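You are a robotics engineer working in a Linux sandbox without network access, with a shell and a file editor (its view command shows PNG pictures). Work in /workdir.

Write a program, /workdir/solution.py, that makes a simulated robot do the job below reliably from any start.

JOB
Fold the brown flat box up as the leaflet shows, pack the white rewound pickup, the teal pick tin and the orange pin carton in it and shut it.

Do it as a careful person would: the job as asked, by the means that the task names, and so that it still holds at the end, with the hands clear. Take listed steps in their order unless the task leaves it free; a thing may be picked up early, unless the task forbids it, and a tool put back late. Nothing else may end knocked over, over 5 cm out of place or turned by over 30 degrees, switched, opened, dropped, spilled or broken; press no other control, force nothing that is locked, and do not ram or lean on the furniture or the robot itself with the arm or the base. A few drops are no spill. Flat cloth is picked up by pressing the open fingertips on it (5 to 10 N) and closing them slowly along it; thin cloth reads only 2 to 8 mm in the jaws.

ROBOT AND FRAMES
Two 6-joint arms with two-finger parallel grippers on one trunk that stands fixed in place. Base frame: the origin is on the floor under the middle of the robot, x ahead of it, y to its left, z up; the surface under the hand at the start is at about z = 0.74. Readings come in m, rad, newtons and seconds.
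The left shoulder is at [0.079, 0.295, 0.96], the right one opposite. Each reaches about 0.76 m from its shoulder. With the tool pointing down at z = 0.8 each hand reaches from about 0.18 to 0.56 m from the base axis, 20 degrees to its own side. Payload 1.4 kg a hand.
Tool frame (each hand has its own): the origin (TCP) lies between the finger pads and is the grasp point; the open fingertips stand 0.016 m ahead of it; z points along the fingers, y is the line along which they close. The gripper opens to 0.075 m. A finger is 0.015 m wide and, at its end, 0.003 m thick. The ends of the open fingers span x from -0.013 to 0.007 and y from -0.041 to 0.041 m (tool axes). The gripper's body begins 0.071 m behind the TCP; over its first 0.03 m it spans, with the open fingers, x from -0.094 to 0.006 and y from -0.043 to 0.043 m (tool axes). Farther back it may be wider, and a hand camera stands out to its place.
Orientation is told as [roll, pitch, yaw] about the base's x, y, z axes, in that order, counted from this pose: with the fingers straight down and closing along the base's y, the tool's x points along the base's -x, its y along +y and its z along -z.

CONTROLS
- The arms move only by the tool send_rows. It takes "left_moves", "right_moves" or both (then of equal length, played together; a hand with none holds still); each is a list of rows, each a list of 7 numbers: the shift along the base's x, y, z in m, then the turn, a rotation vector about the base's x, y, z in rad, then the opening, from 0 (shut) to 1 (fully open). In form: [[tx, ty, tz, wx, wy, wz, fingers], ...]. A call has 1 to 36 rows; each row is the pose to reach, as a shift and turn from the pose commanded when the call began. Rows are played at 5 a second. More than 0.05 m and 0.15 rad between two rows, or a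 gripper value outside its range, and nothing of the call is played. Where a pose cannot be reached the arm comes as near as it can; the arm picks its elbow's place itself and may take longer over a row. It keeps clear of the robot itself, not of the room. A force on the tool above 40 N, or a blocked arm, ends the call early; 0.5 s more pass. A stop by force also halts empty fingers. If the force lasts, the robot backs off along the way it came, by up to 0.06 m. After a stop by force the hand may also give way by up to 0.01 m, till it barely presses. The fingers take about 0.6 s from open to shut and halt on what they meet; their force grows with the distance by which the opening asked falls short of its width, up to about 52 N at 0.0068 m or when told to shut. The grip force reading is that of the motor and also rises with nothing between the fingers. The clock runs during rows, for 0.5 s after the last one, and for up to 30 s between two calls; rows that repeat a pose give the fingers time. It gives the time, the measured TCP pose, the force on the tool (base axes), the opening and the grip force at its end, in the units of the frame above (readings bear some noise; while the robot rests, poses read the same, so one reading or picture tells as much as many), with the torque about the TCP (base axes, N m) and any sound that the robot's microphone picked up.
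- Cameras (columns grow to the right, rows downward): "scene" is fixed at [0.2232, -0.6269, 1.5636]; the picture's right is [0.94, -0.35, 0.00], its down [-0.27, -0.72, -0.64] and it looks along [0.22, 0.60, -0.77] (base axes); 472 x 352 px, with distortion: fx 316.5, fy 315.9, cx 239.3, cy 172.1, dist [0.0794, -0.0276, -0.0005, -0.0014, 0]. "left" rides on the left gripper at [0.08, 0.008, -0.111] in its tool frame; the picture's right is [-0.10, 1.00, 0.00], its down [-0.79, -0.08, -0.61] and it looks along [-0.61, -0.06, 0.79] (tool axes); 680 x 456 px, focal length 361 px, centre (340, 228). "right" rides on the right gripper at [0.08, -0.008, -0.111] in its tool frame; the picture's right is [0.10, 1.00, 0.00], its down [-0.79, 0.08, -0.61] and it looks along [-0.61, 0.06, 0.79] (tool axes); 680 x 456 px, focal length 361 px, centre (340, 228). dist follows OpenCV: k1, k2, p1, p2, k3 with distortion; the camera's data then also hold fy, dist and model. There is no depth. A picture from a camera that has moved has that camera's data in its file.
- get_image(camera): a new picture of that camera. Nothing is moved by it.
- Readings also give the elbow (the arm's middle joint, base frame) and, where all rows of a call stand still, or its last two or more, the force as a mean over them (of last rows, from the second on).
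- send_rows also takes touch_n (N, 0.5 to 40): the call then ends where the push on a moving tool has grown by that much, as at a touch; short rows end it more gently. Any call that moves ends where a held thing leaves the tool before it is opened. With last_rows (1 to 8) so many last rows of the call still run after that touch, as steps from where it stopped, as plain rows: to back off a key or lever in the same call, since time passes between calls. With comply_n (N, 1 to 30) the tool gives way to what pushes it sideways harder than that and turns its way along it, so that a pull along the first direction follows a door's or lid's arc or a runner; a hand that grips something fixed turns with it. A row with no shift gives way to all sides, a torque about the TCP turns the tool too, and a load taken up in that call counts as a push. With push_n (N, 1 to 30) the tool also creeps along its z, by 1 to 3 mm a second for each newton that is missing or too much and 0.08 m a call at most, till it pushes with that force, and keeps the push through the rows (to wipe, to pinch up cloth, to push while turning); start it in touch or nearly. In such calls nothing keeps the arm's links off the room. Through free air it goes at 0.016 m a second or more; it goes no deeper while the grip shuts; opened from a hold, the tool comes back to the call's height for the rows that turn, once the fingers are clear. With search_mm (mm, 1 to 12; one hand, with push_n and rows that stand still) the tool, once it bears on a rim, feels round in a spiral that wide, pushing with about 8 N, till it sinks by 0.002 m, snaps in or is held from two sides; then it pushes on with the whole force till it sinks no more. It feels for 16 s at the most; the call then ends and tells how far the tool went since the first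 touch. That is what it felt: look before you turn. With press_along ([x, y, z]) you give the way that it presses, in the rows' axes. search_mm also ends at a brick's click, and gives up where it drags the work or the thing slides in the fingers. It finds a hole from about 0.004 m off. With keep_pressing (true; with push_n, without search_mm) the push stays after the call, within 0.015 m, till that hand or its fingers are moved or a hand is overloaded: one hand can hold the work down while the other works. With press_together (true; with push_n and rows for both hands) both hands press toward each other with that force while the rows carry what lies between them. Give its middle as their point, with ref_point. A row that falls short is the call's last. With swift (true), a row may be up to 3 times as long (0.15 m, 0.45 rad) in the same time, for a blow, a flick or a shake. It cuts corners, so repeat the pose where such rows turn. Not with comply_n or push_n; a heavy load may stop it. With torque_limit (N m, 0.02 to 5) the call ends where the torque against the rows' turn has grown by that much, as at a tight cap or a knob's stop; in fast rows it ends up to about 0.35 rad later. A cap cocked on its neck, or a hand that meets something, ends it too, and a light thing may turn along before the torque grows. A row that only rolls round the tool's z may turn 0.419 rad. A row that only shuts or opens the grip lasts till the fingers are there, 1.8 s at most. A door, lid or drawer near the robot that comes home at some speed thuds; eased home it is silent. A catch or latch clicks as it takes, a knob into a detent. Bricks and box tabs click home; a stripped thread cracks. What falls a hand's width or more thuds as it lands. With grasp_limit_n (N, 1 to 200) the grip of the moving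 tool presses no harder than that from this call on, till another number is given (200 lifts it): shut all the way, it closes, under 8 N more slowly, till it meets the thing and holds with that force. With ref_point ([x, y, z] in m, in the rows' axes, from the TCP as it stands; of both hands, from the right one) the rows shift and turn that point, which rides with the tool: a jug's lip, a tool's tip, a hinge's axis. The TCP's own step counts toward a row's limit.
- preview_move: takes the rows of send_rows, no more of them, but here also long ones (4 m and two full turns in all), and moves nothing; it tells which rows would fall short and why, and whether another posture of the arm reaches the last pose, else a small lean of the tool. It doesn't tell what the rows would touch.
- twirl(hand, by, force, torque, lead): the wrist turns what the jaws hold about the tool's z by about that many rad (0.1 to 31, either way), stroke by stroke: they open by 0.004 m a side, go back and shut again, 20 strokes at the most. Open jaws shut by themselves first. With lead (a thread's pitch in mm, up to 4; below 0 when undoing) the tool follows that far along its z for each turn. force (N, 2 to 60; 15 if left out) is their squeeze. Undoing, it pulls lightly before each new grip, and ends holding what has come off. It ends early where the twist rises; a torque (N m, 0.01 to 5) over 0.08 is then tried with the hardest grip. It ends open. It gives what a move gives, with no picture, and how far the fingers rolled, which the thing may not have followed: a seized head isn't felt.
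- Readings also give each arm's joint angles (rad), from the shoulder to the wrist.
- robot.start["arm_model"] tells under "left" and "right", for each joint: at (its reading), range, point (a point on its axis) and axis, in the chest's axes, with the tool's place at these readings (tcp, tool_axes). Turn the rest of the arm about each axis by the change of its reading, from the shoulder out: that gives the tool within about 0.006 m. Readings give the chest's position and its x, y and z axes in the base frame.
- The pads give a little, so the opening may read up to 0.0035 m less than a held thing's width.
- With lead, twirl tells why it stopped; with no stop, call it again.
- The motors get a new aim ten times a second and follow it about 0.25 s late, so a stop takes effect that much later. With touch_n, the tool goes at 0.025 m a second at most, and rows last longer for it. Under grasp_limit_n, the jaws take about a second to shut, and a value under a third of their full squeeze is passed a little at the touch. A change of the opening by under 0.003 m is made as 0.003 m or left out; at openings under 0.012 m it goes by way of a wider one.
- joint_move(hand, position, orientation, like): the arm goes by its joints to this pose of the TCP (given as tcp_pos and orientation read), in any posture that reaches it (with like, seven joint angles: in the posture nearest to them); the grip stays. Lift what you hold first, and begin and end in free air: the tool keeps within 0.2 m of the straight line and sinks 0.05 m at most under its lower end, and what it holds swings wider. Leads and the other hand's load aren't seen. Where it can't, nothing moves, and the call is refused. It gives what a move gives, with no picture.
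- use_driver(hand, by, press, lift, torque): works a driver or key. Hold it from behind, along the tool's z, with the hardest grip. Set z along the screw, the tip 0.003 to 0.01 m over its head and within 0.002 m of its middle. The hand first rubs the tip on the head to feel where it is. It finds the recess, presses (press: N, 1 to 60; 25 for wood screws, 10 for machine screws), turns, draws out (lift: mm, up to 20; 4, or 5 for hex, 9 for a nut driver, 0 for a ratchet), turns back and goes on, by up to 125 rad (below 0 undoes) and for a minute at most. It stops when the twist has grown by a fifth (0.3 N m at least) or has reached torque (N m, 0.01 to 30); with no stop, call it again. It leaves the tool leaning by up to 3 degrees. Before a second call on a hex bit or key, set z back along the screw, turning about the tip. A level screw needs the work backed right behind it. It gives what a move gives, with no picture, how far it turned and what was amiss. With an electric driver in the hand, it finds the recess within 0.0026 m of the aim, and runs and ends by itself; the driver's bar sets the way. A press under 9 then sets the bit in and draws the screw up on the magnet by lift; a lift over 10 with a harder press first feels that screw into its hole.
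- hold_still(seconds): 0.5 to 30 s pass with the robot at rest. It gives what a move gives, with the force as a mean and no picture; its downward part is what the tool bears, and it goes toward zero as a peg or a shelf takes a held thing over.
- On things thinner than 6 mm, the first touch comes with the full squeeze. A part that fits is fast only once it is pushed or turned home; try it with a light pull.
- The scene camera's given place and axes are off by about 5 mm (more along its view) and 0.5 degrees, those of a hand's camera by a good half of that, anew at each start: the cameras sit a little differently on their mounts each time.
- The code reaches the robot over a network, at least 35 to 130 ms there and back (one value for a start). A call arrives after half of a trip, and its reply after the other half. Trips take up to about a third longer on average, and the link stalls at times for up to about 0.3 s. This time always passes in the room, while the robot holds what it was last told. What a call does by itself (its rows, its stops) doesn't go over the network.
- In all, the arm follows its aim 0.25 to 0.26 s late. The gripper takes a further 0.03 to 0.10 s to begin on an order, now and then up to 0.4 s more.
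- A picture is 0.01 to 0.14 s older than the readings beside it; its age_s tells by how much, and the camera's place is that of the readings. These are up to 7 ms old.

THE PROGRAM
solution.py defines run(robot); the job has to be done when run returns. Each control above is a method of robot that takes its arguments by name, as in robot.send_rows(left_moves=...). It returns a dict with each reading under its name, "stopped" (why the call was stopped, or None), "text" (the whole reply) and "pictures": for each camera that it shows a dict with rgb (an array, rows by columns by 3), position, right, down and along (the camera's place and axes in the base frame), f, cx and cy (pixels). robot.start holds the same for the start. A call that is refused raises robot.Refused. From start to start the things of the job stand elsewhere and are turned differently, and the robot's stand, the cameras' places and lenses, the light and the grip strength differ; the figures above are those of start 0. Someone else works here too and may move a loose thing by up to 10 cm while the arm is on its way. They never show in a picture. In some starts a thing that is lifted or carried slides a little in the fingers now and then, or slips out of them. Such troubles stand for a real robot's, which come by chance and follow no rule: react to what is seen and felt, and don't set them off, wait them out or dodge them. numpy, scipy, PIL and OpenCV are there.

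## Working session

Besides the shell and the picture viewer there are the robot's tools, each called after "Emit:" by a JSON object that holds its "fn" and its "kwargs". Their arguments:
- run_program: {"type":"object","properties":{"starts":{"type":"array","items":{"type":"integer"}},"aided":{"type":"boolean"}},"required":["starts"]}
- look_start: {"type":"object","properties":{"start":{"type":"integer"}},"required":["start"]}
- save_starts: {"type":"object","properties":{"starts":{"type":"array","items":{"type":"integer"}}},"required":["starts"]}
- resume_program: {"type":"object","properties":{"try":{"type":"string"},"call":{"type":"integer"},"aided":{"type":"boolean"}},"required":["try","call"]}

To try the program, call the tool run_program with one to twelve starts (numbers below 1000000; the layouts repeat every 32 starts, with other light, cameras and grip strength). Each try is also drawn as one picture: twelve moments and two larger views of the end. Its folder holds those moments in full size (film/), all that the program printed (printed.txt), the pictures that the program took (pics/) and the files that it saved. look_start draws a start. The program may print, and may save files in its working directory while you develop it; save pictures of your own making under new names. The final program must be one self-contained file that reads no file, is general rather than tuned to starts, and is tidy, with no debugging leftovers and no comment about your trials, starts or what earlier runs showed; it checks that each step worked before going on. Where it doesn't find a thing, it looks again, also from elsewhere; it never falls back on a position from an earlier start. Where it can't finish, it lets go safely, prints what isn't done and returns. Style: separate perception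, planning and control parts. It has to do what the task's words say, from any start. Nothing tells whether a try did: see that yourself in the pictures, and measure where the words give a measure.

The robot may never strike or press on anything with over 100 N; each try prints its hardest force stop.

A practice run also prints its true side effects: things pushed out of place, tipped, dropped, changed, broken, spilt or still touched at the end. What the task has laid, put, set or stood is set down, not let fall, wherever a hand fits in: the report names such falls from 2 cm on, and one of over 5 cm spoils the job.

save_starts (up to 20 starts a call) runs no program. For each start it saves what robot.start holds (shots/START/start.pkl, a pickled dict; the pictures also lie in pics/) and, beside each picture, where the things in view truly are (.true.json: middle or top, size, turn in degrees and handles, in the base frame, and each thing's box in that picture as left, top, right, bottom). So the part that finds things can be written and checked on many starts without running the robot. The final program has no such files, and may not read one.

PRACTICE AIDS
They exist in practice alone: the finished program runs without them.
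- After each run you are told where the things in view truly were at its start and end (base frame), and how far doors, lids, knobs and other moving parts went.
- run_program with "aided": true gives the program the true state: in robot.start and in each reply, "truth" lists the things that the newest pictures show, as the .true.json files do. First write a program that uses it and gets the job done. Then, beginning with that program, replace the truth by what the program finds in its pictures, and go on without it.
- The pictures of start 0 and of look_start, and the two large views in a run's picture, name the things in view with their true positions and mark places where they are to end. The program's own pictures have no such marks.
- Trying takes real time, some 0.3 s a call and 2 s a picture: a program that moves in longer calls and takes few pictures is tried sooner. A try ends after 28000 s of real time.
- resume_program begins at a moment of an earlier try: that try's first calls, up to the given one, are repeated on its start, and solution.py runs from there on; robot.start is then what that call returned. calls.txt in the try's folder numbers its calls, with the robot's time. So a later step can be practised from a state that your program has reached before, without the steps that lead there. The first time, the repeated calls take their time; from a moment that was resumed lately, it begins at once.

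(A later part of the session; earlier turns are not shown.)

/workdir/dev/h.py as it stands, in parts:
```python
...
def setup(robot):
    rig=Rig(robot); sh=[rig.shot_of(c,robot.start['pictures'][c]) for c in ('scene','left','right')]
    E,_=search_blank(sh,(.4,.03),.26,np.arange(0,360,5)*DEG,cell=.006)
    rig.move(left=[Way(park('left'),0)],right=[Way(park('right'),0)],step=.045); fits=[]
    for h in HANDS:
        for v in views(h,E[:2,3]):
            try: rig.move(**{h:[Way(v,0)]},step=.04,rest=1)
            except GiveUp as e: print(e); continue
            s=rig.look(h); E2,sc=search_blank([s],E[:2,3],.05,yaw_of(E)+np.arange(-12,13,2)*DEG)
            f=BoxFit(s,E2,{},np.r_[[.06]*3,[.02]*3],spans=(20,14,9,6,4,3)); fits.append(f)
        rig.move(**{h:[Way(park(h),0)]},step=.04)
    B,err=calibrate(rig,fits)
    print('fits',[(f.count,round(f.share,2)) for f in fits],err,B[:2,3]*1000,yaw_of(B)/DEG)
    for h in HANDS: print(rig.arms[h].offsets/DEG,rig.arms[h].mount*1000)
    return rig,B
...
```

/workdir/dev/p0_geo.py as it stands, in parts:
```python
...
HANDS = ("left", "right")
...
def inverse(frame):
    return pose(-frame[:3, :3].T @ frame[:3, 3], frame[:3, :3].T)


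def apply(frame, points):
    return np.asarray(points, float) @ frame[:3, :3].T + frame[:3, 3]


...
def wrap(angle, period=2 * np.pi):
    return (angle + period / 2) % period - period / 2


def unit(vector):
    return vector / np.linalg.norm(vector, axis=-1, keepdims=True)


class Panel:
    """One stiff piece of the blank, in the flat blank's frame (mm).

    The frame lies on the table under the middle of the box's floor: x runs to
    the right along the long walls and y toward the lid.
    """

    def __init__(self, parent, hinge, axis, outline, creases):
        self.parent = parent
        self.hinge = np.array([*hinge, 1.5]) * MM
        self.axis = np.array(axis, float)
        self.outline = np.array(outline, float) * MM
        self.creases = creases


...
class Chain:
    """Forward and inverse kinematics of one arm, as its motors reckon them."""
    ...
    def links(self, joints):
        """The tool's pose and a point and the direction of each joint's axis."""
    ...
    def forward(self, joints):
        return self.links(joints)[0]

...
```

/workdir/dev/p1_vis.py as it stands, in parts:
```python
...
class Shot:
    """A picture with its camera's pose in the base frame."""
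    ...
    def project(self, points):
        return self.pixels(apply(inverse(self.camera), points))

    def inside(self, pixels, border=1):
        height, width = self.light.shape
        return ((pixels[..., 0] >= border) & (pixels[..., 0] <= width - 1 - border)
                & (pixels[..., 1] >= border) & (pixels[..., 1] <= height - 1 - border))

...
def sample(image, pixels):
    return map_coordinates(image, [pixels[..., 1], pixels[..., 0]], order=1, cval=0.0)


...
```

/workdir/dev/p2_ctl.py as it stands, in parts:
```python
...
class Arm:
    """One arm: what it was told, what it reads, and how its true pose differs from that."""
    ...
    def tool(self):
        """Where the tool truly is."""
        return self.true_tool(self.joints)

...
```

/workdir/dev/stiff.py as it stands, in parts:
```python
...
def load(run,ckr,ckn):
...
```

```bash
cd /workdir/dev; cat p4_run.py; cat clear.py fake.py; cat ../tmp/f1.py
```

```text
from p3_job import *  # DEV
# ============================================================================
# The job, step by step
# ============================================================================

SET_TIME = 4.5


class Job:
    def __init__(self, robot):
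        self.rig = Rig(robot)
        self.box = None
        self.angles = {}

    def note(self, *args):  # DEV
        pass  # DEV

    def locate(self, hand, *loose):
        """Fits the box anew in a hand's picture, with the named folds left free."""
        angles = {name: angle * DEG for name, angle in self.angles.items()}
        fit = BoxFit(self.rig.look(hand), self.box, angles, np.array([0.02, 0.02, 0.04, 0.006, 0.006, 0.002]),
                     {name: 8 * DEG for name in loose}, (20, 14, 9, 6, 4, 3))
        print("  fit", fit.count, round(fit.share, 2), apply(inverse(self.box), fit.box[:3, 3]) / MM, round(wrap(yaw_of(fit.box) - yaw_of(self.box)) / DEG, 1), {name: round(fit.angles[name] / DEG) for name in loose})  # DEV
        self.box = on_table(*fit.box[:2, 3], yaw_of(fit.box))
        self.angles.update({name: fit.angles[name] / DEG for name in loose})

    def slipped(self, hand):
        """Whether a hand has run away from its aim, as it does when what it pushes on gets away."""
        arm = self.rig.arms[hand]
        return np.linalg.norm(apply(arm.tool, TIP) - apply(arm.aim, TIP)) > 12 * MM

    def fold_over(self, hand, flap, hold, catch, peak, last_push):
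        """Creases a flat side or wing far past upright, so that it springs back to upright."""
        rig, arm = self.rig, self.rig.arms[hand]
        press = 13
        rig.move(**{hand: [flap.beside(80), flap.beside(12)], hold.hand: [hold.over(80), hold.over(12)]})
        rig.move(**{hand: [flap.beside(-3, 4)], hold.hand: [hold.down()]}, step=0.012)
        counter = hold.down(-0.5 * press * flap.inward[:2])
        rig.move(**{hand: flap.slide_in(flap.place_of(arm)[1], press), hold.hand: [hold.down()] * 2 + [counter]},
                 step=0.005)
        self.note("push", hand)  # DEV
        start = flap.place_of(arm)
        rig.move(**{hand: [flap.caught(start, angle, press - 1) for angle in steps(0, catch, 6)]}, rest=3)
        self.note("caught", hand)  # DEV
        rig.move(**{hand: flap.hook_and_turn(), hold.hand: [hold.down()]}, step=0.012)
        self.note("turned", hand)  # DEV
        rig.move(**{hand: [flap.on_face(angle, np.interp(angle, [130, peak], [4, last_push]))
                           for angle in steps(135, peak, 6)]})
        self.note("peak", hand)  # DEV
        rig.wait(SET_TIME)
        self.note("held", hand)  # DEV
        rig.move(**{hand: flap.let_back(peak)})
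        rig.move(**{hold.hand: [hold.over(2), hold.over(80)]})
        self.note("folded", hand)  # DEV

    def raise_side(self, hand):
        site, side = Site(self.box), SIDE_OF[hand]
        self.fold_over(hand, Flap(site, side, (96.5, 0), 43.4, 180), Hold(site, OTHER[hand], (-side * 50, 0), 20),
                       42, 160, 14)

    def turn_ears(self, hand):
        rig, site, side = self.rig, Site(self.box), SIDE_OF[hand]
        hold = Hold(Site(self.box, (0, -10)), OTHER[hand], (-side * 55, 140), 12)
        rig.move(**{hand: [site.way((side * 125, -80, 80))], hold.hand: [hold.over(80)]})
        rig.move(**{hold.hand: [hold.over(12), hold.down()]})
        for stroke, first, peak, last in (("front first", -40, 60, 20), ("front second", 20, 148, 70)):
            self.ear_stroke(site, hand, stroke, first, peak, last)
        on_floor = Hold(site, OTHER[hand], (-side * 55, -10), 12)
        rig.move(**{hand: [site.way((side * 125, 0, 80))],
                    hold.hand: [hold.over(2), hold.over(70), on_floor.over(70), on_floor.over(12), on_floor.down()]})
        self.ear_stroke(site, hand, "back", -40, 143, 60)
        nudge = [site.against(hand + " side", {hand + " side": angle}, (side * 128, 0), 0, (side * 20, 0), push)
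                 for angle, push in ((70, 0), (94, 1.5))]
        rig.move(**{hand: [raised(nudge[0], 45), *nudge, nudge[1], nudge[0], raised(nudge[0], 50)]}, step=0.02)
        rig.move(**{hold.hand: [on_floor.over(2), on_floor.over(80)]})
        self.note("ears", hand)  # DEV

    def ear_stroke(self, site, hand, stroke, first, peak, last):
        start = ear_way(site, hand, stroke, first)
        self.rig.move(**{hand: [raised(start, 50), start] + [ear_way(site, hand, stroke, angle, 1.4)
                                                              for angle in steps(first + 10, peak, 14)]})
        self.note(stroke, hand)  # DEV
        if peak > 90:
            self.rig.wait(SET_TIME - 1)
        back = [ear_way(site, hand, stroke, angle) for angle in steps(peak - 15, last, 20)]
        self.rig.move(**{hand: back + [raised(back[-1], 50)]})

    def lift_front(self, hand):
        rig, arm, site, side = self.rig, self.rig.arms[hand], Site(self.box), SIDE_OF[hand]
        front, hold = Front(site, hand), Hold(site, OTHER[hand], (-side * 25, 5), 22, -side * 30, 25)
        for press in (9, 12):
            rig.move(**{hand: [front.beside(90), front.beside(12)], hold.hand: [hold.over(90), hold.over(12)]})
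            rig.move(**{hand: [front.beside(-3, 4)], hold.hand: [hold.down()]}, step=0.012)
            rig.move(**{hand: front.slide_in(site.tip_of(arm)[2], press),
                        hold.hand: [hold.down()] * 2 + [hold.down((side * 0.6 * press, 0))]}, step=0.005)
            self.note("push", hand)  # DEV
            start = site.tip_of(arm)
            rig.move(**{hand: [front.caught(start, angle, press) for angle in steps(0, 82, 6)]}, swing=0.07)
            self.note("caught", hand)  # DEV
            if not self.slipped(hand):
                break
        else:
            raise GiveUp("the front wall slips off the fingers")
        rig.wait(SET_TIME - 1)
        rig.move(**{hand: [front.caught(start, 82, 0), front.caught(start, 82, 0, 20)], hold.hand: [hold.down()]})
        rig.move(**{hold.hand: [hold.over(2), hold.over(12)]})
        self.note("lifted", hand)  # DEV

    def roll_front(self, hand):
        rig, site, side = self.rig, Site(self.box), SIDE_OF[hand]
        front, hold = Front(site, hand), Hold(site, OTHER[hand], (-side * 40, 16), 18, -side * 32, 25)
        start = front.pushed_up(33)
        rig.move(**{hand: [site.way((side * 120, -135, 95), side * 30, (side * 15, 0)), raised(start, 50), start],
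                    hold.hand: [hold.over(12), hold.down()]})
        rig.move(**{hand: [front.pushed_up(angle, np.interp(angle, [40, 75], [0, 2.5])) for angle in steps(40, 88, 8)]
                    + [front.rolled(roll, 5) for roll in steps(10, 50, 10)]
                    + [front.rolled(roll, 6, 6) for roll in steps(60, 100, 10)]})
        self.note("rolled", hand)  # DEV
        rig.move(**{hold.hand: [hold.over(2), hold.over(15), site.way((-side * 60, 30, 55), hold.heading, hold.lean),
                                site.way((-side * 130, 40, 80), hold.heading, hold.lean)]})
        rig.move(**{hand: [front.rolled(roll, 7, 2) for roll in steps(110, 130, 10)]})
        self.latch_front(hand)

    def latch_front(self, hand):
        """The jaws squeeze the tabs over their slots, then ease off while pressing down so that the tabs drop in."""
        rig, site = self.rig, Site(self.box)
        front = Front(site, hand)
        rig.move(**{hand: [front.rolled(roll, 2, -2) for roll in steps(140, 160, 10)]})
        height, rig.heard = site.tip_of(rig.arms[hand])[2], []
        for _ in range(3):
            rig.move(**{hand: [front.astride(height + 2, 14), front.astride(height + 6, 0)]}, rest=4, limits={"grasp_limit_n": 200})
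            for grip in (22, 15, 10):
                rig.move(**{hand: [front.astride(height, 0, 20)]}, rest=3, limits={"grasp_limit_n": grip})
                print(grip, rig.heard, rig.arms[hand].width)  # DEV
                if "".join(rig.heard).count("click") >= 2:
                    break
            else:
                continue
            break
        else:
            raise GiveUp("the inner wall's tabs don't click in")
        self.note("latched", hand)  # DEV
        rig.move(**{hand: [front.astride(height, 0), front.astride(height, 34), front.astride(height, 34), front.astride(85, 34)]},
                 limits={"grasp_limit_n": 200})
        self.note("front", hand)  # DEV

    def crease_wing(self, hand):
        side = SIDE_OF[hand]
        self.rig.move(**{hand: [Site(self.box, (0, -22)).way((side * 135, 163, 80))]}, rest=1)
        self.locate(hand)
        site = Site(self.box, (0, -22))
        self.fold_over(hand, Flap(site, side, (92, 163), 35.5, 220), Hold(site, OTHER[hand], (-side * 50, 150), 20),
                       54, 166, 14)
        self.angles[hand + " wing"] = 95

    def raise_back(self, hand):
        rig, site, side = self.rig, Site(self.box), SIDE_OF[hand]
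        lid, holder = Lid(site, hand), OTHER[hand]
        start = lid.by_wing(0, 34)
        rig.move(**{hand: [raised(start, 70), start], holder: [clamp_way(site, holder, 85, 30), clamp_way(site, holder, 16, 30)]})
        rig.move(**{holder: [clamp_way(site, holder, 16, 0)]}, rest=2)
        rig.move(**{holder: [clamp_way(site, holder, 16, 0, 8)]})
        rig.move(**{hand: [lid.by_wing(0, 0)]}, rest=3, limits={"grasp_limit_n": 14})
        self.note("wing held", hand)  # DEV
        rig.move(**{hand: [lid.by_wing(angle, 0, 3) for angle in steps(6, 48, 6)]})
        self.note("half", hand)  # DEV
        rig.move(**{hand: [lid.by_wing(angle, 0, 3) for angle in steps(54, 102, 6)]})
        self.note("up", hand)  # DEV
        rig.wait(SET_TIME)
        self.note("held", hand)  # DEV
        rig.move(**{hand: [lid.by_wing(angle, 0) for angle in steps(95, 62, 8)]})
        self.note("back", hand)  # DEV
        rig.move(**{hand: [lid.by_wing(62, 30), lid.by_wing(62, 30), lid.by_wing(62, 30, out=60)]}, limits={"grasp_limit_n": 200})
        self.note("let go", hand)  # DEV
        self.angles.update(back=56, lid=3)

    def crease_flap(self, hand, peak=100):
        rig, site = self.rig, Site(self.box)
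        lid, back, bend = Lid(site, hand), self.angles["back"], self.angles["lid"]
        upright = 90 - back - bend
        rig.move(**{hand: [lid.by_flap(back, bend, upright + 20, 54, 70), lid.by_flap(back, bend, upright, 54, 45),
                           lid.by_flap(back, bend, upright, 54)]})
        self.note("at flap", hand)  # DEV
        rig.move(**{hand: [lid.by_flap(back, bend, upright, 0)]}, rest=3)
        self.note("pinched", hand)  # DEV
        rig.move(**{hand: [lid.by_flap(np.interp(angle, [upright, peak], [back, back - 10]), bend, angle, 0)
                           for angle in steps(upright + 10, peak, 10)]})
        self.note("peak", hand)  # DEV
        rig.wait(3)
        rest = 0.57 * peak
        rig.move(**{hand: [lid.by_flap(back, bend, rest, 0), lid.by_flap(back, bend, rest, 20), lid.by_flap(back, bend, rest, 20),
                           lid.by_flap(back, bend, rest, 20, 60)]})
        self.note("flap", hand)  # DEV
        self.angles.update(flap=rest)
        holder = OTHER[hand]
        rig.move(**{holder: [clamp_way(site, holder, 16, 0), clamp_way(site, holder, 16, 30), clamp_way(site, holder, 16, 30),
                             clamp_way(site, holder, 85, 30)]})

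    def shut(self, hand):
        rig, site, side = self.rig, Site(self.box), SIDE_OF[hand]
        lid, corner = Lid(site, hand), Hold(site, OTHER[hand], (-side * 90, -55), 16, side * 45, 33, 12, 46)
        back, bend, flap = (self.angles[name] for name in ("back", "lid", "flap"))
        start = lid.pushed_over(back, bend, flap, gap=14)
        rig.move(**{hand: [backed_off(start, 70), start], corner.hand: [corner.over(100), corner.over(56)]})
        rig.move(**{corner.hand: [corner.down()]})
        rig.move(**{hand: [lid.pushed_over(angle, np.interp(angle, [50, 90], [bend, 12]), flap, np.interp(angle, [50, 90], [0, 2.3]))
                           for angle in steps(back, 90, 7)]
                    + [lid.pushed_over(90, angle, flap, 2.3) for angle in steps(18, 56, 6)]}, rest=1)
        self.note("over", hand, corner.hand)  # DEV
        self.ck("over")  # DEV
        self.tuck(hand, corner)

    def tuck(self, hand, corner):
        """Bends the flap in with one fingertip till it is over the inside, lowers it there and presses the lid."""
        rig, arm, lid = self.rig, self.rig.arms[hand], Lid(corner.site, hand)
        angle, spot = lid.touched(arm)
        print(angle, spot)  # DEV
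        rest, inward = self.angles["flap"], 1.5
        rig.move(**{hand: [lid.tucking(spot, angle, flap, np.interp(flap, [rest, 118], [-1.4, inward]))
                           for flap in steps(rest - 4, 118, 7)]}, step=0.01)
        for lid_angle in (angle, 64, 68, 72, 76):
            self.note(f"bent {lid.lag(arm):.1f} {inward:.1f} g{rig.reply['right_gripper_force']}", hand)  # DEV
            inward = np.clip(inward + 0.2 * lid.lag(arm), -2, 5)
            rig.move(**{hand: [lid.tucking(spot, lid_angle, 118, inward)]})
        self.note(f"dipped {lid.lag(arm):.1f}", hand)  # DEV
        self.ck("dipped")  # DEV
        width = arm.grip * OPENING / MM
        rig.move(**{hand: [lid.pressed(spot, lid_angle, tilt, width + wider, (0, -4))
                           for lid_angle, tilt, wider in ((77, 18, 5), (79, 10, 11), (82, 3, 17))]}, step=0.01, swing=0.06)
        self.note("peeled", hand)  # DEV
        rig.move(**{corner.hand: [corner.over(46), corner.over(60), raised(corner.over(60), 40)]})
        rig.move(**{hand: [lid.pressed(spot, 86, -3, 62, (0, -4)), lid.pressed(spot, 90, -7, 62, (0, -10))]}, step=0.01)
        self.note("pressed", hand)  # DEV
        rig.wait(SET_TIME + 1)
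        rest = lid.pressed(spot, 90, -7, 62)
        rig.move(**{hand: [rest, raised(rest, 12), raised(rest, 70)]}, step=0.01)
        self.note("shut", hand)  # DEV
from p3_job import *
from scipy.spatial import cKDTree
def boxpts(lo,hi,st=.005):
    g=[np.linspace(a,b,max(2,int((b-a)/st)+1)) for a,b in zip(lo,hi)]; P=np.stack(np.meshgrid(*g,indexing='ij'),-1)
    m=np.ones(P.shape[:3],bool); m[1:-1,1:-1,1:-1]=False; return P[m]
a=np.arange(0,6.28,.2)
CYL=np.array([[-.044+.034*np.cos(t),.034*np.sin(t),z] for t in a for z in np.arange(-.26,-.10,.008)])
BODY=np.r_[boxpts((-.094,-.055,-.101),(.006,.055,-.071)),CYL,boxpts((-.02,-.015,-.15),(.08,.015,-.125))]
def hand_pts(hand,w):
    c=np.array([.08,.008*(1 if hand=='left' else -1),-.111]); R=turn(-.66*Y)
    cam=boxpts((-.021,-.021,-.023),(.021,.021,.003))@R.T+c
    return np.r_[finger_edges(w),boxpts((-.098,-w/2-.027,-.071),(.007,w/2+.027,-.05)),BODY,cam]
def panel_pts(name):
    o=PANELS[name].outline; lo,hi=o.min(0),o.max(0); g=np.stack(np.meshgrid(np.linspace(lo[0],hi[0],int((hi[0]-lo[0])/.003)+2),np.linspace(lo[1],hi[1],int((hi[1]-lo[1])/.003)+2)),-1).reshape(-1,2)
    c=o.mean(0); g=g[within(c+(o-c)*1.001,g)]; return np.c_[g,0*g[:,0]+.0015]
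PP={n:panel_pts(n) for n in PANELS}
def clear(B,angles,ways,skip=()):
    """ways {hand:Way}; prints clearances mm"""
    P={h:apply(w.pose,hand_pts(h,w.width or 0)) for h,w in ways.items()}; out={}
    T={h:cKDTree(p) for h,p in P.items()}
    if len(P)==2: out['hands']=T['left'].query(P['right'])[0].min()
    F=panel_frames({k:v*DEG for k,v in angles.items()})
    for h in P:
        d={n:T[h].query(apply(B@F[n],PP[n]))[0].min()-.0015 for n in PANELS if (h,n) not in skip}
        n=min(d,key=d.get); out[h[0]+':'+n]=d[n]
        out[h[0]+'z']=P[h][len(finger_edges()):,2].min()-TABLE_Z
    return {k:round(v*1000) for k,v in out.items()}
"""offline robot that tracks its aims perfectly; checks reach and clearances"""
from clear import *
from h import *
import p4_run
class FakeRig(Rig):
    def __init__(s,start):
        s.arms={h:Arm(start,h) for h in HANDS}; s.heard=[]; s.t=0; s.worst={}; s.reply={'stopped':None}
        for a in s.arms.values(): a.aim=a.tool
    def wait(s,seconds=.5): s.t+=seconds
    def look(s,c): return None
    def send(s,orders,limits):
        n=len(next(iter(orders.values()))); s.t+=n*.2+.7
        for i in range(n):
            for h,o in orders.items():
                a=s.arms[h]; told,way=o[i]
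                if i and np.linalg.norm(told[:3,3]-a.told[:3,3])>.05: s.worst['ROW']=-1
                if i and np.linalg.norm(turn_vector(told[:3,:3]@a.told[:3,:3].T))>.15: s.worst['TURN']=-1
                a.joints=a.order_for(way.pose,way.effort,a.joints)[1]; a.told=told; a.aim=way.pose; a.grip=way.width/OPENING; a.effort=way.effort; a.width=way.width
                s.low(h[0]+'mg',a.chain.margin(a.joints)*100); s.low(h[0]+'ax',apply(way.pose,[-.044,0,-.084])[0]*1000-230 if apply(way.pose,[-.044,0,-.084])[2]<.96 else 99)
                cam=apply(way.pose,[.08,0,-.111]); s.low(h[0]+'cam',cam[0]*1000-155 if cam[2]<.93 else 99)
            P={h:apply(a.aim,hand_pts(h,a.grip*OPENING)[::3]) for h,a in s.arms.items()}
            s.low('hands',cKDTree(P['left']).query(P['right'],distance_upper_bound=.1)[0].min()*1000)
        return None,n-1
    def low(s,k,v): s.worst[k]=min(s.worst.get(k,99),v)
def fakejob(B,k=23):
    st=pickle.load(open(f'/workdir/shots/{k}/start.pkl','rb'))
    class J(p4_run.Job):
        def __init__(s): s.rig=FakeRig(st); s.box=B; s.angles={}; s.lines=[]
        def locate(s,*a,**k): pass
        def ck(s,*a): pass
        def note(s,tag,*h):
            bad={k:round(v) for k,v in s.rig.worst.items() if v<(10 if k[1:] in('mg',) or k=='hands' else 0)}; s.rig.worst={}
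            if bad: s.lines.append(f'{tag}/{h[0][0] if h else ""}{bad}')
    j=J(); j.rig.move(left=[Way(park('left'),0)],right=[Way(park('right'),0)]); j.rig.worst={}; j.rig.t=0
    return j
import sys; sys.path.insert(0,'/workdir/dev')
from fake import *
B=on_table(.385,-.02,-91*DEG)
j=fakejob(B); j.angles=dict(back=41,lid=1,flap=56)
for f,h in ((j.shut,'right'),):
    f(h); print(f.__name__,round(j.rig.t),j.lines); j.lines=[]
```

```bash
cd /workdir; ls shots/23 shots/23/pics; python3 -c "
import json
for t in json.load(open('shots/23/pics/000_scene.true.json')): print(t)
" | cut -c1-420 | head -40; cat dev/mont.py dev/zoom.py
```

```text
shots/23:
pics
start.pkl

shots/23/pics:
000_left.json
000_left.png
000_left.true.json
000_right.json
000_right.png
000_right.true.json
000_scene.json
000_scene.png
000_scene.true.json
time_s
things
import cv2,glob,numpy as np,sys
# usage: mont.py out cols scale files...
out,cols,sc=sys.argv[1],int(sys.argv[2]),float(sys.argv[3])
ims=[]
for f in sys.argv[4:]:
    im=cv2.imread(f)
    if 'left' in f.split('/')[-1] or 'right' in f.split('/')[-1]: im=im[::-1,::-1]
    im=cv2.resize(im,(int(680*sc),int(456*sc)),interpolation=cv2.INTER_AREA if sc<1 else cv2.INTER_CUBIC)
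    cv2.putText(im,f.split('/')[-1][:-4],(3,14),0,0.5,(0,255,255),1); ims.append(im)
while len(ims)%cols: ims.append(ims[0]*0)
cv2.imwrite(out,np.vstack([np.hstack(ims[i:i+cols]) for i in range(0,len(ims),cols)]))
import cv2,sys,numpy as np
# zoom.py out cols files : crop round fingertips
ims=[]
for f in sys.argv[3:]:
    im=cv2.imread(f)[::-1,::-1][225:305,280:400]; im=cv2.resize(im,None,fx=3,fy=3,interpolation=cv2.INTER_CUBIC); cv2.putText(im,f.split('/')[-1][:-4],(3,14),0,0.5,(0,255,255),1); ims.append(im)
c=int(sys.argv[2])
while len(ims)%c: ims.append(ims[0]*0)
cv2.imwrite(sys.argv[1],np.vstack([np.hstack(ims[i:i+c]) for i in range(0,len(ims),c)]))
```

```bash
cd /workdir; python3 - <<'E'
import cv2,numpy as np
ims=[cv2.imread(f'shots/{k}/pics/000_scene.png') for k in (0,1,8,14,20,23)]
m=np.vstack([np.hstack(ims[:3]),np.hstack(ims[3:])]); cv2.imwrite('tmp/m.png',m)
E
```

```text
(no output)
```

View /workdir/tmp/m.png

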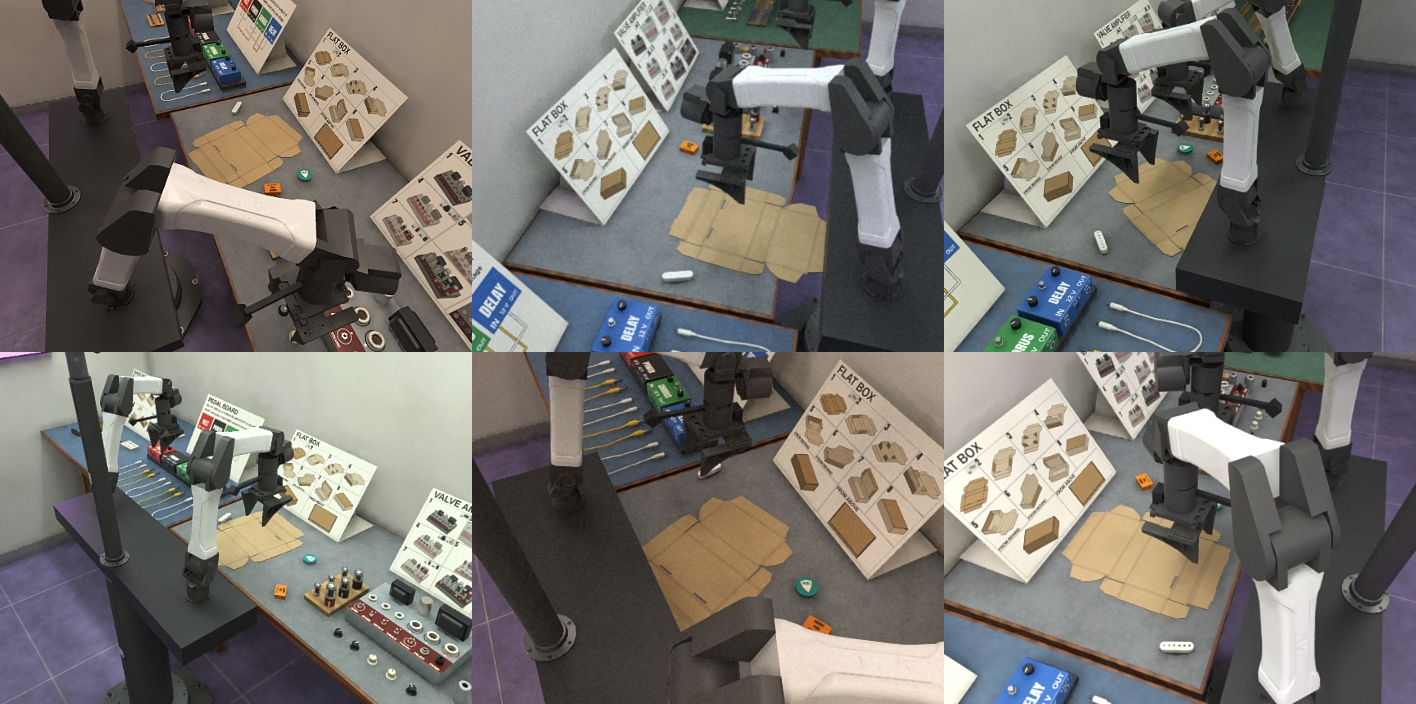

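```bash
cd /workdir; python3 - <<'E'
import json,glob,numpy as np,pickle
L={}
for k in range(32):
    T={}
    for f in glob.glob(f'shots/{k}/pics/*.true.json'):
        for t in json.load(open(f))['things']: T[t['name']]=t
    L[k]=T
pickle.dump(L,open('tmp/layouts.pkl','wb'))
print([n for n in L[23] if 'brown' not in n])
for n in L[23]:
    if any(w in n for w in('pickup','tin','carton','leaflet')): print(L[23][n])
for k,T in L.items():
    s=f'{k:2d} '
    for key in ('brown flat box','white rewound pickup','teal pick tin','orange pin carton'):
        t=T.get(key)
        s+= f"| {t['centre'][0]*1000:4.0f} {t['centre'][1]*1000:5.0f} {t.get('yaw',0):5.0f} " if t else '|                  '
    for n,t in T.items():
        if 'leaflet' in n and 'box' in n: s+=f"| leaf {np.round(np.array(t['centre'])*1000)} {t.get('yaw')}"
    print(s)
E
```

```text
['white rewound pickup', 'teal pick tin', 'orange pin carton', 'small valve']
{'name': 'white rewound pickup', 'centre': [0.276, 0.185, 0.749], 'size': [0.072, 0.024, 0.018], 'yaw': 19.0, 'tilt': 0, 'foot_top_z': [0.74, 0.757], 'box': [457, 14, 501, 104]}
{'name': 'teal pick tin', 'centre': [0.32, -0.238, 0.748], 'size': [0.048, 0.048, 0.016], 'yaw': 25.0, 'tilt': 0, 'foot_top_z': [0.74, 0.757], 'box': [2, 156, 68, 207]}
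{'name': 'orange pin carton', 'centre': [0.537, -0.254, 0.748], 'size': [0.05, 0.034, 0.017], 'yaw': -43.0, 'tilt': 0, 'foot_top_z': [0.74, 0.757]}
 0 |  477   103   -76 |  553   323    48 |  643   -79   -15 |  522   -93   164 
 1 |  384   104    84 |  479   301    19 |  436  -117     3 |  578  -157   166 
 2 |  487    62   -58 |  493   268    23 |  634   -83  -106 |  503  -204    25 
 3 |  379    -7  -126 |  543   232   -48 |  590  -220   158 |  387  -249  -114 
 4 |  339   144  -118 |  441   350   154 |  478  -133    -8 |  375  -131    67 
 5 |  324   -26   -91 |  569   209  -136 |  393  -236    18 |  564  -277    88 
 6 |  363   -29  -103 |  523   245   160 |  520  -240   -76 |  382  -236  -143 
 7 |  442   103  -105 |  482   312   -31 |  621  -131  -155 |  358   -76  -146 
 8 |  242   138  -123 |  391   322   132 |  336  -116   -55 |  235  -107   142 
 9 |  461    76  -106 |  577   267   140 |  645  -135   115 |  365  -152  -164 
10 |  459    84   -68 |  438   286   -42 |  489  -183    30 |  380  -167   117 
11 |  444    48   -73 |  557   282   -65 |  630   -99  -140 |  320  -120    14 
12 |  321    40   -85 |  415   278    55 |  493  -201    87 |  260  -183  -116 
13 |  441   122  -119 |  386   343    67 |  393  -106    -6 |  486  -144   130 
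14 |  489   -52    83 |  452   113    16 |  526  -282  -173 |  336  -343  -140 
15 |  444    70  -101 |  395   305   -68 |  558  -139  -168 |  393  -137    55 
16 |  428   -38  -102 |  575   123   -35 |  328  -282  -161 |  493  -268  -171 
17 |  389    -7   -70 |  290   227  -151 |  485  -243  -171 |  412  -194   113 
18 |  491    43  -120 |  601   232   -29 |  411  -141     2 |  526  -197   -19 
19 |  434    29   -86 |  321   260   179 |  456  -211    92 |  561  -158     1 
20 |  273    91   -68 |  426   359  -171 |  465   -54   -21 |  431  -145   -61 
21 |  474    59   -99 |  458   231    15 |  617  -219  -174 |  560  -153  -168 
22 |  447   -56  -118 |  577   131   -62 |  564  -301    71 |  468  -319  -150 
23 |  388   -20   -92 |  276   185    19 |  320  -238    25 |  537  -254   -43 
24 |  325   115   -85 |  356   310   152 |  475  -125    -4 |  278  -109   -11 
25 |  450    12   -71 |  481   235    69 |  581  -136     1 |  413  -215   129 
26 |  418    61  -105 |  564   345    12 |  332  -105   -26 |  461  -146    90 
27 |  492   -89   -64 |  424   178  -158 |  685  -253  -128 |  388  -272  -174 
28 |  380    49   -79 |  612   214   143 |  574  -183   -42 |  471  -160   -31 
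29 |  437    55   -70 |  385   259   127 |  396  -162  -150 |  516  -233    66 
30 |  322   -11   -81 |  495   240  -122 |  474  -180   -51 |  312  -207     9 
31 |  385   -56   -60 |  314   115  -123 |  488  -335   -13 |  398  -312   108 
```

```bash
cd /workdir; cat dev/top.py; cat > tmp/top2.py <<'E'
import sys; sys.path.insert(0,'/workdir/dev')
from h import *
L=pickle.load(open('tmp/layouts.pkl','rb'))
ims=[]
c=.004
for k in range(32):
    st=pickle.load(open(f'shots/{k}/start.pkl','rb'))
    xs=np.arange(.85,.05,-c); ys=np.arange(.5,-.5,-c)
    G=np.stack([*np.meshgrid(xs,ys,indexing='ij'),np.full((len(xs),len(ys)),.74)],-1)
    out=np.zeros(G.shape,np.float32); have=np.zeros(G.shape[:2],bool)
    for cam in ('left','right','scene'):
        s=Shot(st['pictures'][cam]); p=s.project(G); ok=s.inside(p)&(apply(inverse(s.camera),G)[...,2]>.05)
        im=np.stack([sample(s.rgb[...,i],p) for i in range(3)],-1); ok&=(im.mean(-1)>45)&~have
        out[ok]=im[ok]; have|=ok
    im=np.ascontiguousarray(out[...,::-1].astype(np.uint8))
    def px(x,y): return int((.5-y)/c),int((.85-x)/c)
    b=L[k]['brown flat box']['centre']; cv2.circle(im,px(*b[:2]),2,(0,0,255),-1)
    for d in (.1,.15,.2): cv2.line(im,px(b[0]-d,b[1]+.02),px(b[0]-d,b[1]-.02),(0,255,0),1)
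    cv2.putText(im,str(k),(3,14),0,.5,(0,255,255),1); ims.append(im)
for j in (0,1): cv2.imwrite(f'tmp/top{j}.png',np.vstack([np.hstack(ims[i:i+4]) for i in range(16*j,16*j+16,4)]))
E
python3 tmp/top2.py
```

```text
import sys,pickle,json; sys.path.insert(0,'/workdir/dev')
from p1_vis import *
ims=[]
for k in map(int,sys.argv[2:]):
    st=pickle.load(open(f'/workdir/shots/{k}/start.pkl','rb')); c=.0025
    xs,ys=np.meshgrid(np.arange(.85,.05,-c),np.arange(.5,-.5,-c),indexing='ij'); g=np.stack([xs,ys,0*xs+.741],-1)
    out=np.zeros(xs.shape+(3,),np.float32)
    for cam in ('right','left','scene'):
        s=Shot(st['pictures'][cam]); p=s.project(g).astype(np.float32); im=cv2.remap(s.rgb,p[...,0],p[...,1],cv2.INTER_LINEAR)
        ok=s.inside(p)&(apply(inverse(s.camera),g)[...,2]>.02)
        if cam=='scene': ok&=(out.mean(-1)<55)
        else: ok&=im.mean(-1)>55
        out[ok]=im[ok]
    out=np.ascontiguousarray(out[...,::-1].astype(np.uint8))
    for x in (.2,.4,.6): cv2.line(out,(0,int((.85-x)/c)),(12,int((.85-x)/c)),(0,255,255),1)
    for y in (.3,0,-.3): cv2.line(out,(int((.5-y)/c),308),(int((.5-y)/c),320),(0,255,255),1)
    cv2.putText(out,str(k),(15,14),0,.5,(0,255,255),1); ims.append(out)
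while len(ims)%3: ims.append(ims[0]*0)
cv2.imwrite(sys.argv[1],np.vstack([np.hstack(ims[i:i+3]) for i in range(0,len(ims),3)]))
```

View /workdir/tmp/top0.png

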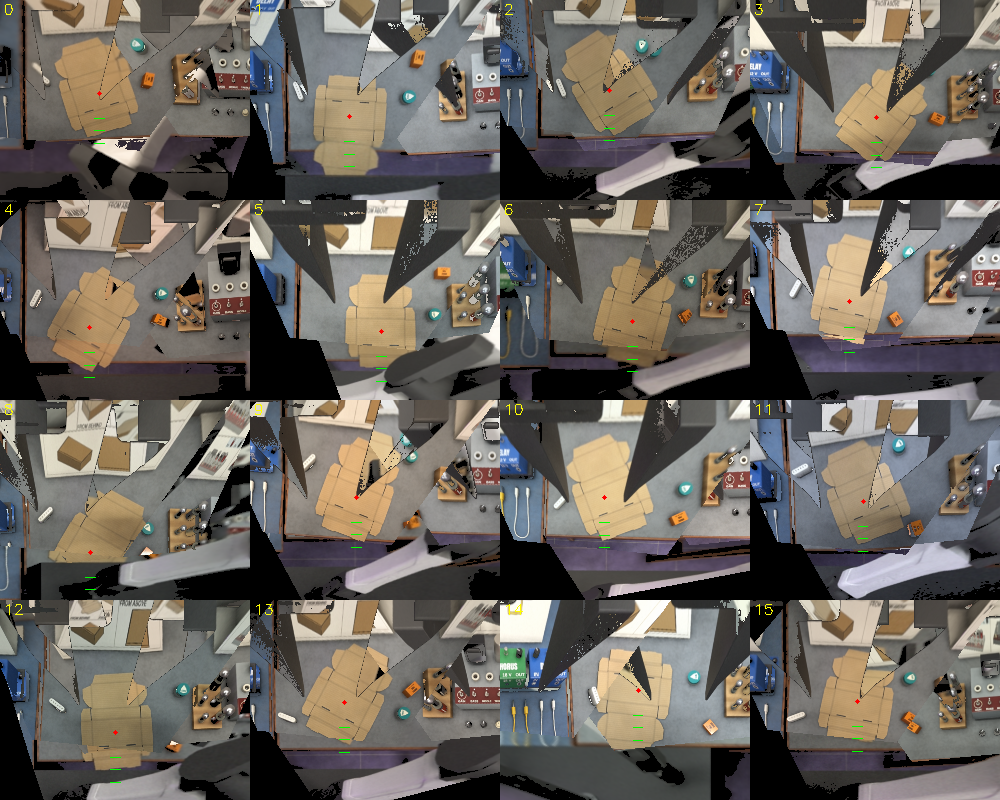

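View /workdir/tmp/top1.png

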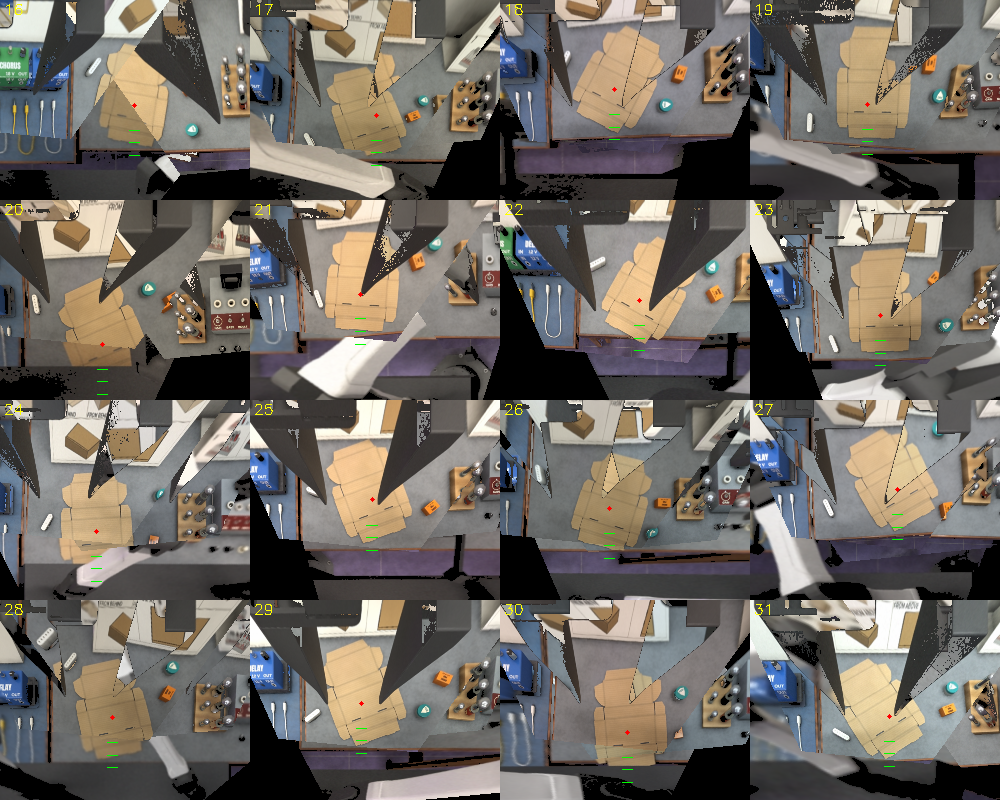

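```bash
cd /workdir
python3 - <<'E'
import sys; sys.path.insert(0,'/workdir/dev')
from h import *
np.set_printoptions(precision=4)
for k in (23,8):
  st=pickle.load(open(f'shots/{k}/start.pkl','rb'))
  for h in HANDS:
    c=Chain(st,h); tool,p,a=c.links(np.zeros(6)); print(h,c.limits.T); print(np.c_[p,a]); print(tool[:3])
E
```

```text
left [[-2.5831 -1.5359  0.0349 -1.5359  0.0349 -2.0595]
 [ 3.0194  2.0595  3.0543  1.5359  3.1067  2.0595]]
[[ 0.0601  0.3001  0.9191  0.      0.     -1.    ]
 [ 0.0801  0.3     0.96    0.0001  1.      0.    ]
 [ 0.0801  0.3001  1.224   0.0001  1.      0.    ]
 [ 0.0201  0.3001  1.4691  0.0001  1.      0.    ]
 [-0.0194  0.3001  1.5431 -1.      0.0001  0.0001]
 [ 0.0202  0.2648  1.543   0.0001  1.      0.    ]]
[[ 1.      0.0001 -0.0001  0.0641]
 [-0.0001 -0.     -1.      0.1338]
 [-0.0001  1.     -0.      1.543 ]]
right [[-2.5831 -1.5359  0.0349 -1.5359  0.0349 -2.0595]
 [ 3.0194  2.0595  3.0543  1.5359  3.1067  2.0595]]
[[ 0.0601 -0.2999  0.9191  0.      0.      1.    ]
 [ 0.0801 -0.2999  0.96   -0.      1.      0.    ]
 [ 0.0801 -0.2999  1.224  -0.      1.     -0.    ]
 [ 0.0201 -0.2999  1.469  -0.      1.     -0.    ]
 [-0.0194 -0.2999  1.543   1.      0.     -0.    ]
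 [ 0.0201 -0.2646  1.5429  0.      1.     -0.0001]]
[[ 1.      0.      0.      0.064 ]
 [-0.     -0.0001  1.     -0.1336]
 [ 0.     -1.     -0.0001  1.543 ]]
left [[-2.5831 -1.5359  0.0349 -1.5359  0.0349 -2.0595]
 [ 3.0194  2.0595  3.0543  1.5359  3.1067  2.0595]]
[[ 0.0601  0.3     0.9191  0.      0.     -1.    ]
 [ 0.0801  0.3     0.96   -0.0001  1.      0.    ]
 [ 0.0801  0.2999  1.224  -0.0001  1.      0.    ]
 [ 0.02    0.3     1.4689 -0.0001  1.     -0.    ]
 [-0.0194  0.3     1.5429 -1.     -0.0001 -0.0001]
 [ 0.02    0.2647  1.5429 -0.0001  1.     -0.0001]]
[[ 1.     -0.0002  0.0001  0.064 ]
 [ 0.0001  0.0001 -1.      0.1336]
 [ 0.0002  1.      0.0001  1.5429]]
right [[-2.5831 -1.5359  0.0349 -1.5359  0.0349 -2.0595]
 [ 3.0194  2.0595  3.0543  1.5359  3.1067  2.0595]]
[[ 0.0601 -0.3     0.9191  0.      0.      1.    ]
 [ 0.0801 -0.3     0.96   -0.0001  1.      0.    ]
 [ 0.0801 -0.3     1.224  -0.0001  1.     -0.    ]
 [ 0.0201 -0.3     1.469  -0.0001  1.     -0.    ]
 [-0.0193 -0.3     1.543   1.      0.0001 -0.    ]
 [ 0.0202 -0.2647  1.543  -0.0001  1.     -0.    ]]
[[ 1.      0.     -0.0001  0.0642]
 [ 0.0001 -0.      1.     -0.1337]
 [ 0.     -1.     -0.      1.543 ]]
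```

```bash
cd /workdir; python3 - <<'E'
import re
s=open('dev/p0_geo.py').read()
s=s.rstrip()+'''

    def slack(self, tools):
        """For many poses of the tool, about how far (m) each is from the end of the reach and from the chest."""
        across, fingers, place = tools[..., :3, 0], tools[..., :3, 2], tools[..., :3, 3]
        wrist = place - 0.1663 * fingers - 0.044 * across - [*self.points[0, :2], self.points[1, 2]]
        outward = unit(wrist * [1, 1, 0])
        sideways = np.cross(Z, outward)
        link = unit(fingers - dot(fingers, sideways)[..., None] * sideways)
        span = wrist - 0.074 * link - 0.02 * outward
        length = np.linalg.norm(span, axis=-1)
        forearm = np.arctan2(dot(span, outward), span[..., 2]) + 0.24 + np.arccos(
            np.clip((length ** 2 - 0.0061) / (0.5044 * length), -1, 1))
        pitch = wrap(np.arctan2(dot(link, outward), link[..., 2]) - forearm)
        roll = np.arccos(np.clip(dot(across, np.cross(sideways, link)), -1, 1))
        return np.min([0.51 - length, 0.15 * (1.5 - np.abs(pitch)), 0.15 * (2.0 - roll),
                       (place - 0.044 * across - 0.084 * fingers)[..., 0] - 0.23 + np.maximum(place[..., 2] - 0.88, 0),
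                       (place + 0.08 * across - 0.111 * fingers)[..., 0] - 0.155 + np.maximum(place[..., 2] - 0.85, 0)], 0)


'''
s=s.replace('''class Panel:
''','''def dot(first, second):
    return np.sum(first * second, -1)


class Panel:
''',1)
open('dev/p0_geo.py','w').write(s)
E
cat > tmp/ik.py <<'E'
import sys; sys.path.insert(0,'/workdir/dev')
from h import *
np.set_printoptions(precision=3)
st=pickle.load(open('shots/23/start.pkl','rb')); rng=np.random.default_rng(0)
for h in HANDS:
    c=Chain(st,h); q0=Arm(st,h).joints
    for i in range(5):
        q=q0+rng.normal(0,.4,6); T=c.forward(q)
        tools=T; self=c
        across, fingers, place = tools[..., :3, 0], tools[..., :3, 2], tools[..., :3, 3]
        wrist = place - 0.1663 * fingers - 0.044 * across - [*self.points[0, :2], self.points[1, 2]]
        outward = unit(wrist * [1, 1, 0]); sideways = np.cross(Z, outward)
        link = unit(fingers - dot(fingers, sideways)[..., None] * sideways)
        span = wrist - 0.074 * link - 0.02 * outward
        length = np.linalg.norm(span, axis=-1)
        forearm = np.arctan2(dot(span, outward), span[..., 2]) + 0.24 + np.arccos(np.clip((length ** 2 - 0.0061) / (0.5044 * length), -1, 1))
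        pitch = wrap(np.arctan2(dot(link, outward), link[..., 2]) - forearm)
        roll = np.arccos(np.clip(dot(across, np.cross(sideways, link)), -1, 1))
        print(q,round(length,3),round(pitch,3),round(roll,3),c.slack(T).round(3))
E
python3 tmp/ik.py; grep -n "preview" runs/*/calls.txt | head -3; ls runs | tail -3
```

```text
[0.83  0.268 1.82  1.294 1.352 0.92 ] 0.363 1.294 0.92 0.031
[1.301 0.7   1.283 0.746 1.317 0.792] 0.448 0.746 0.792 -0.038
[-0.151  0.233  1.066  0.959  1.348  0.649] 0.473 0.959 0.649 0.037
[0.944 0.738 1.513 1.798 1.3   0.916] 0.415 1.799 0.916 -0.045
[1.141 0.358 1.267 0.883 1.383 0.863] 0.45 0.883 0.863 0.06
[0.083 0.1   1.455 1.654 1.653 0.627] 0.424 1.654 0.627 -0.023
[0.225 0.132 1.832 2.035 1.064 1.09 ] 0.361 2.035 1.09 -0.08
[1.025 0.497 1.624 1.312 2.151 1.269] 0.398 1.312 1.269 0.028
[1.207 0.71  1.661 0.954 1.566 0.747] 0.391 0.954 0.747 -0.07
[-0.029  0.342  1.69   1.716  1.094  0.22 ] 0.387 1.716 0.22 -0.032
runs/005_start0/calls.txt:26:26 18.3 s preview_move
runs/021_start23/calls.txt:20:20 34.5 s preview_move
runs/021_start23/calls.txt:21:21 34.5 s preview_move
053_start23
054_start23
055_start23
```

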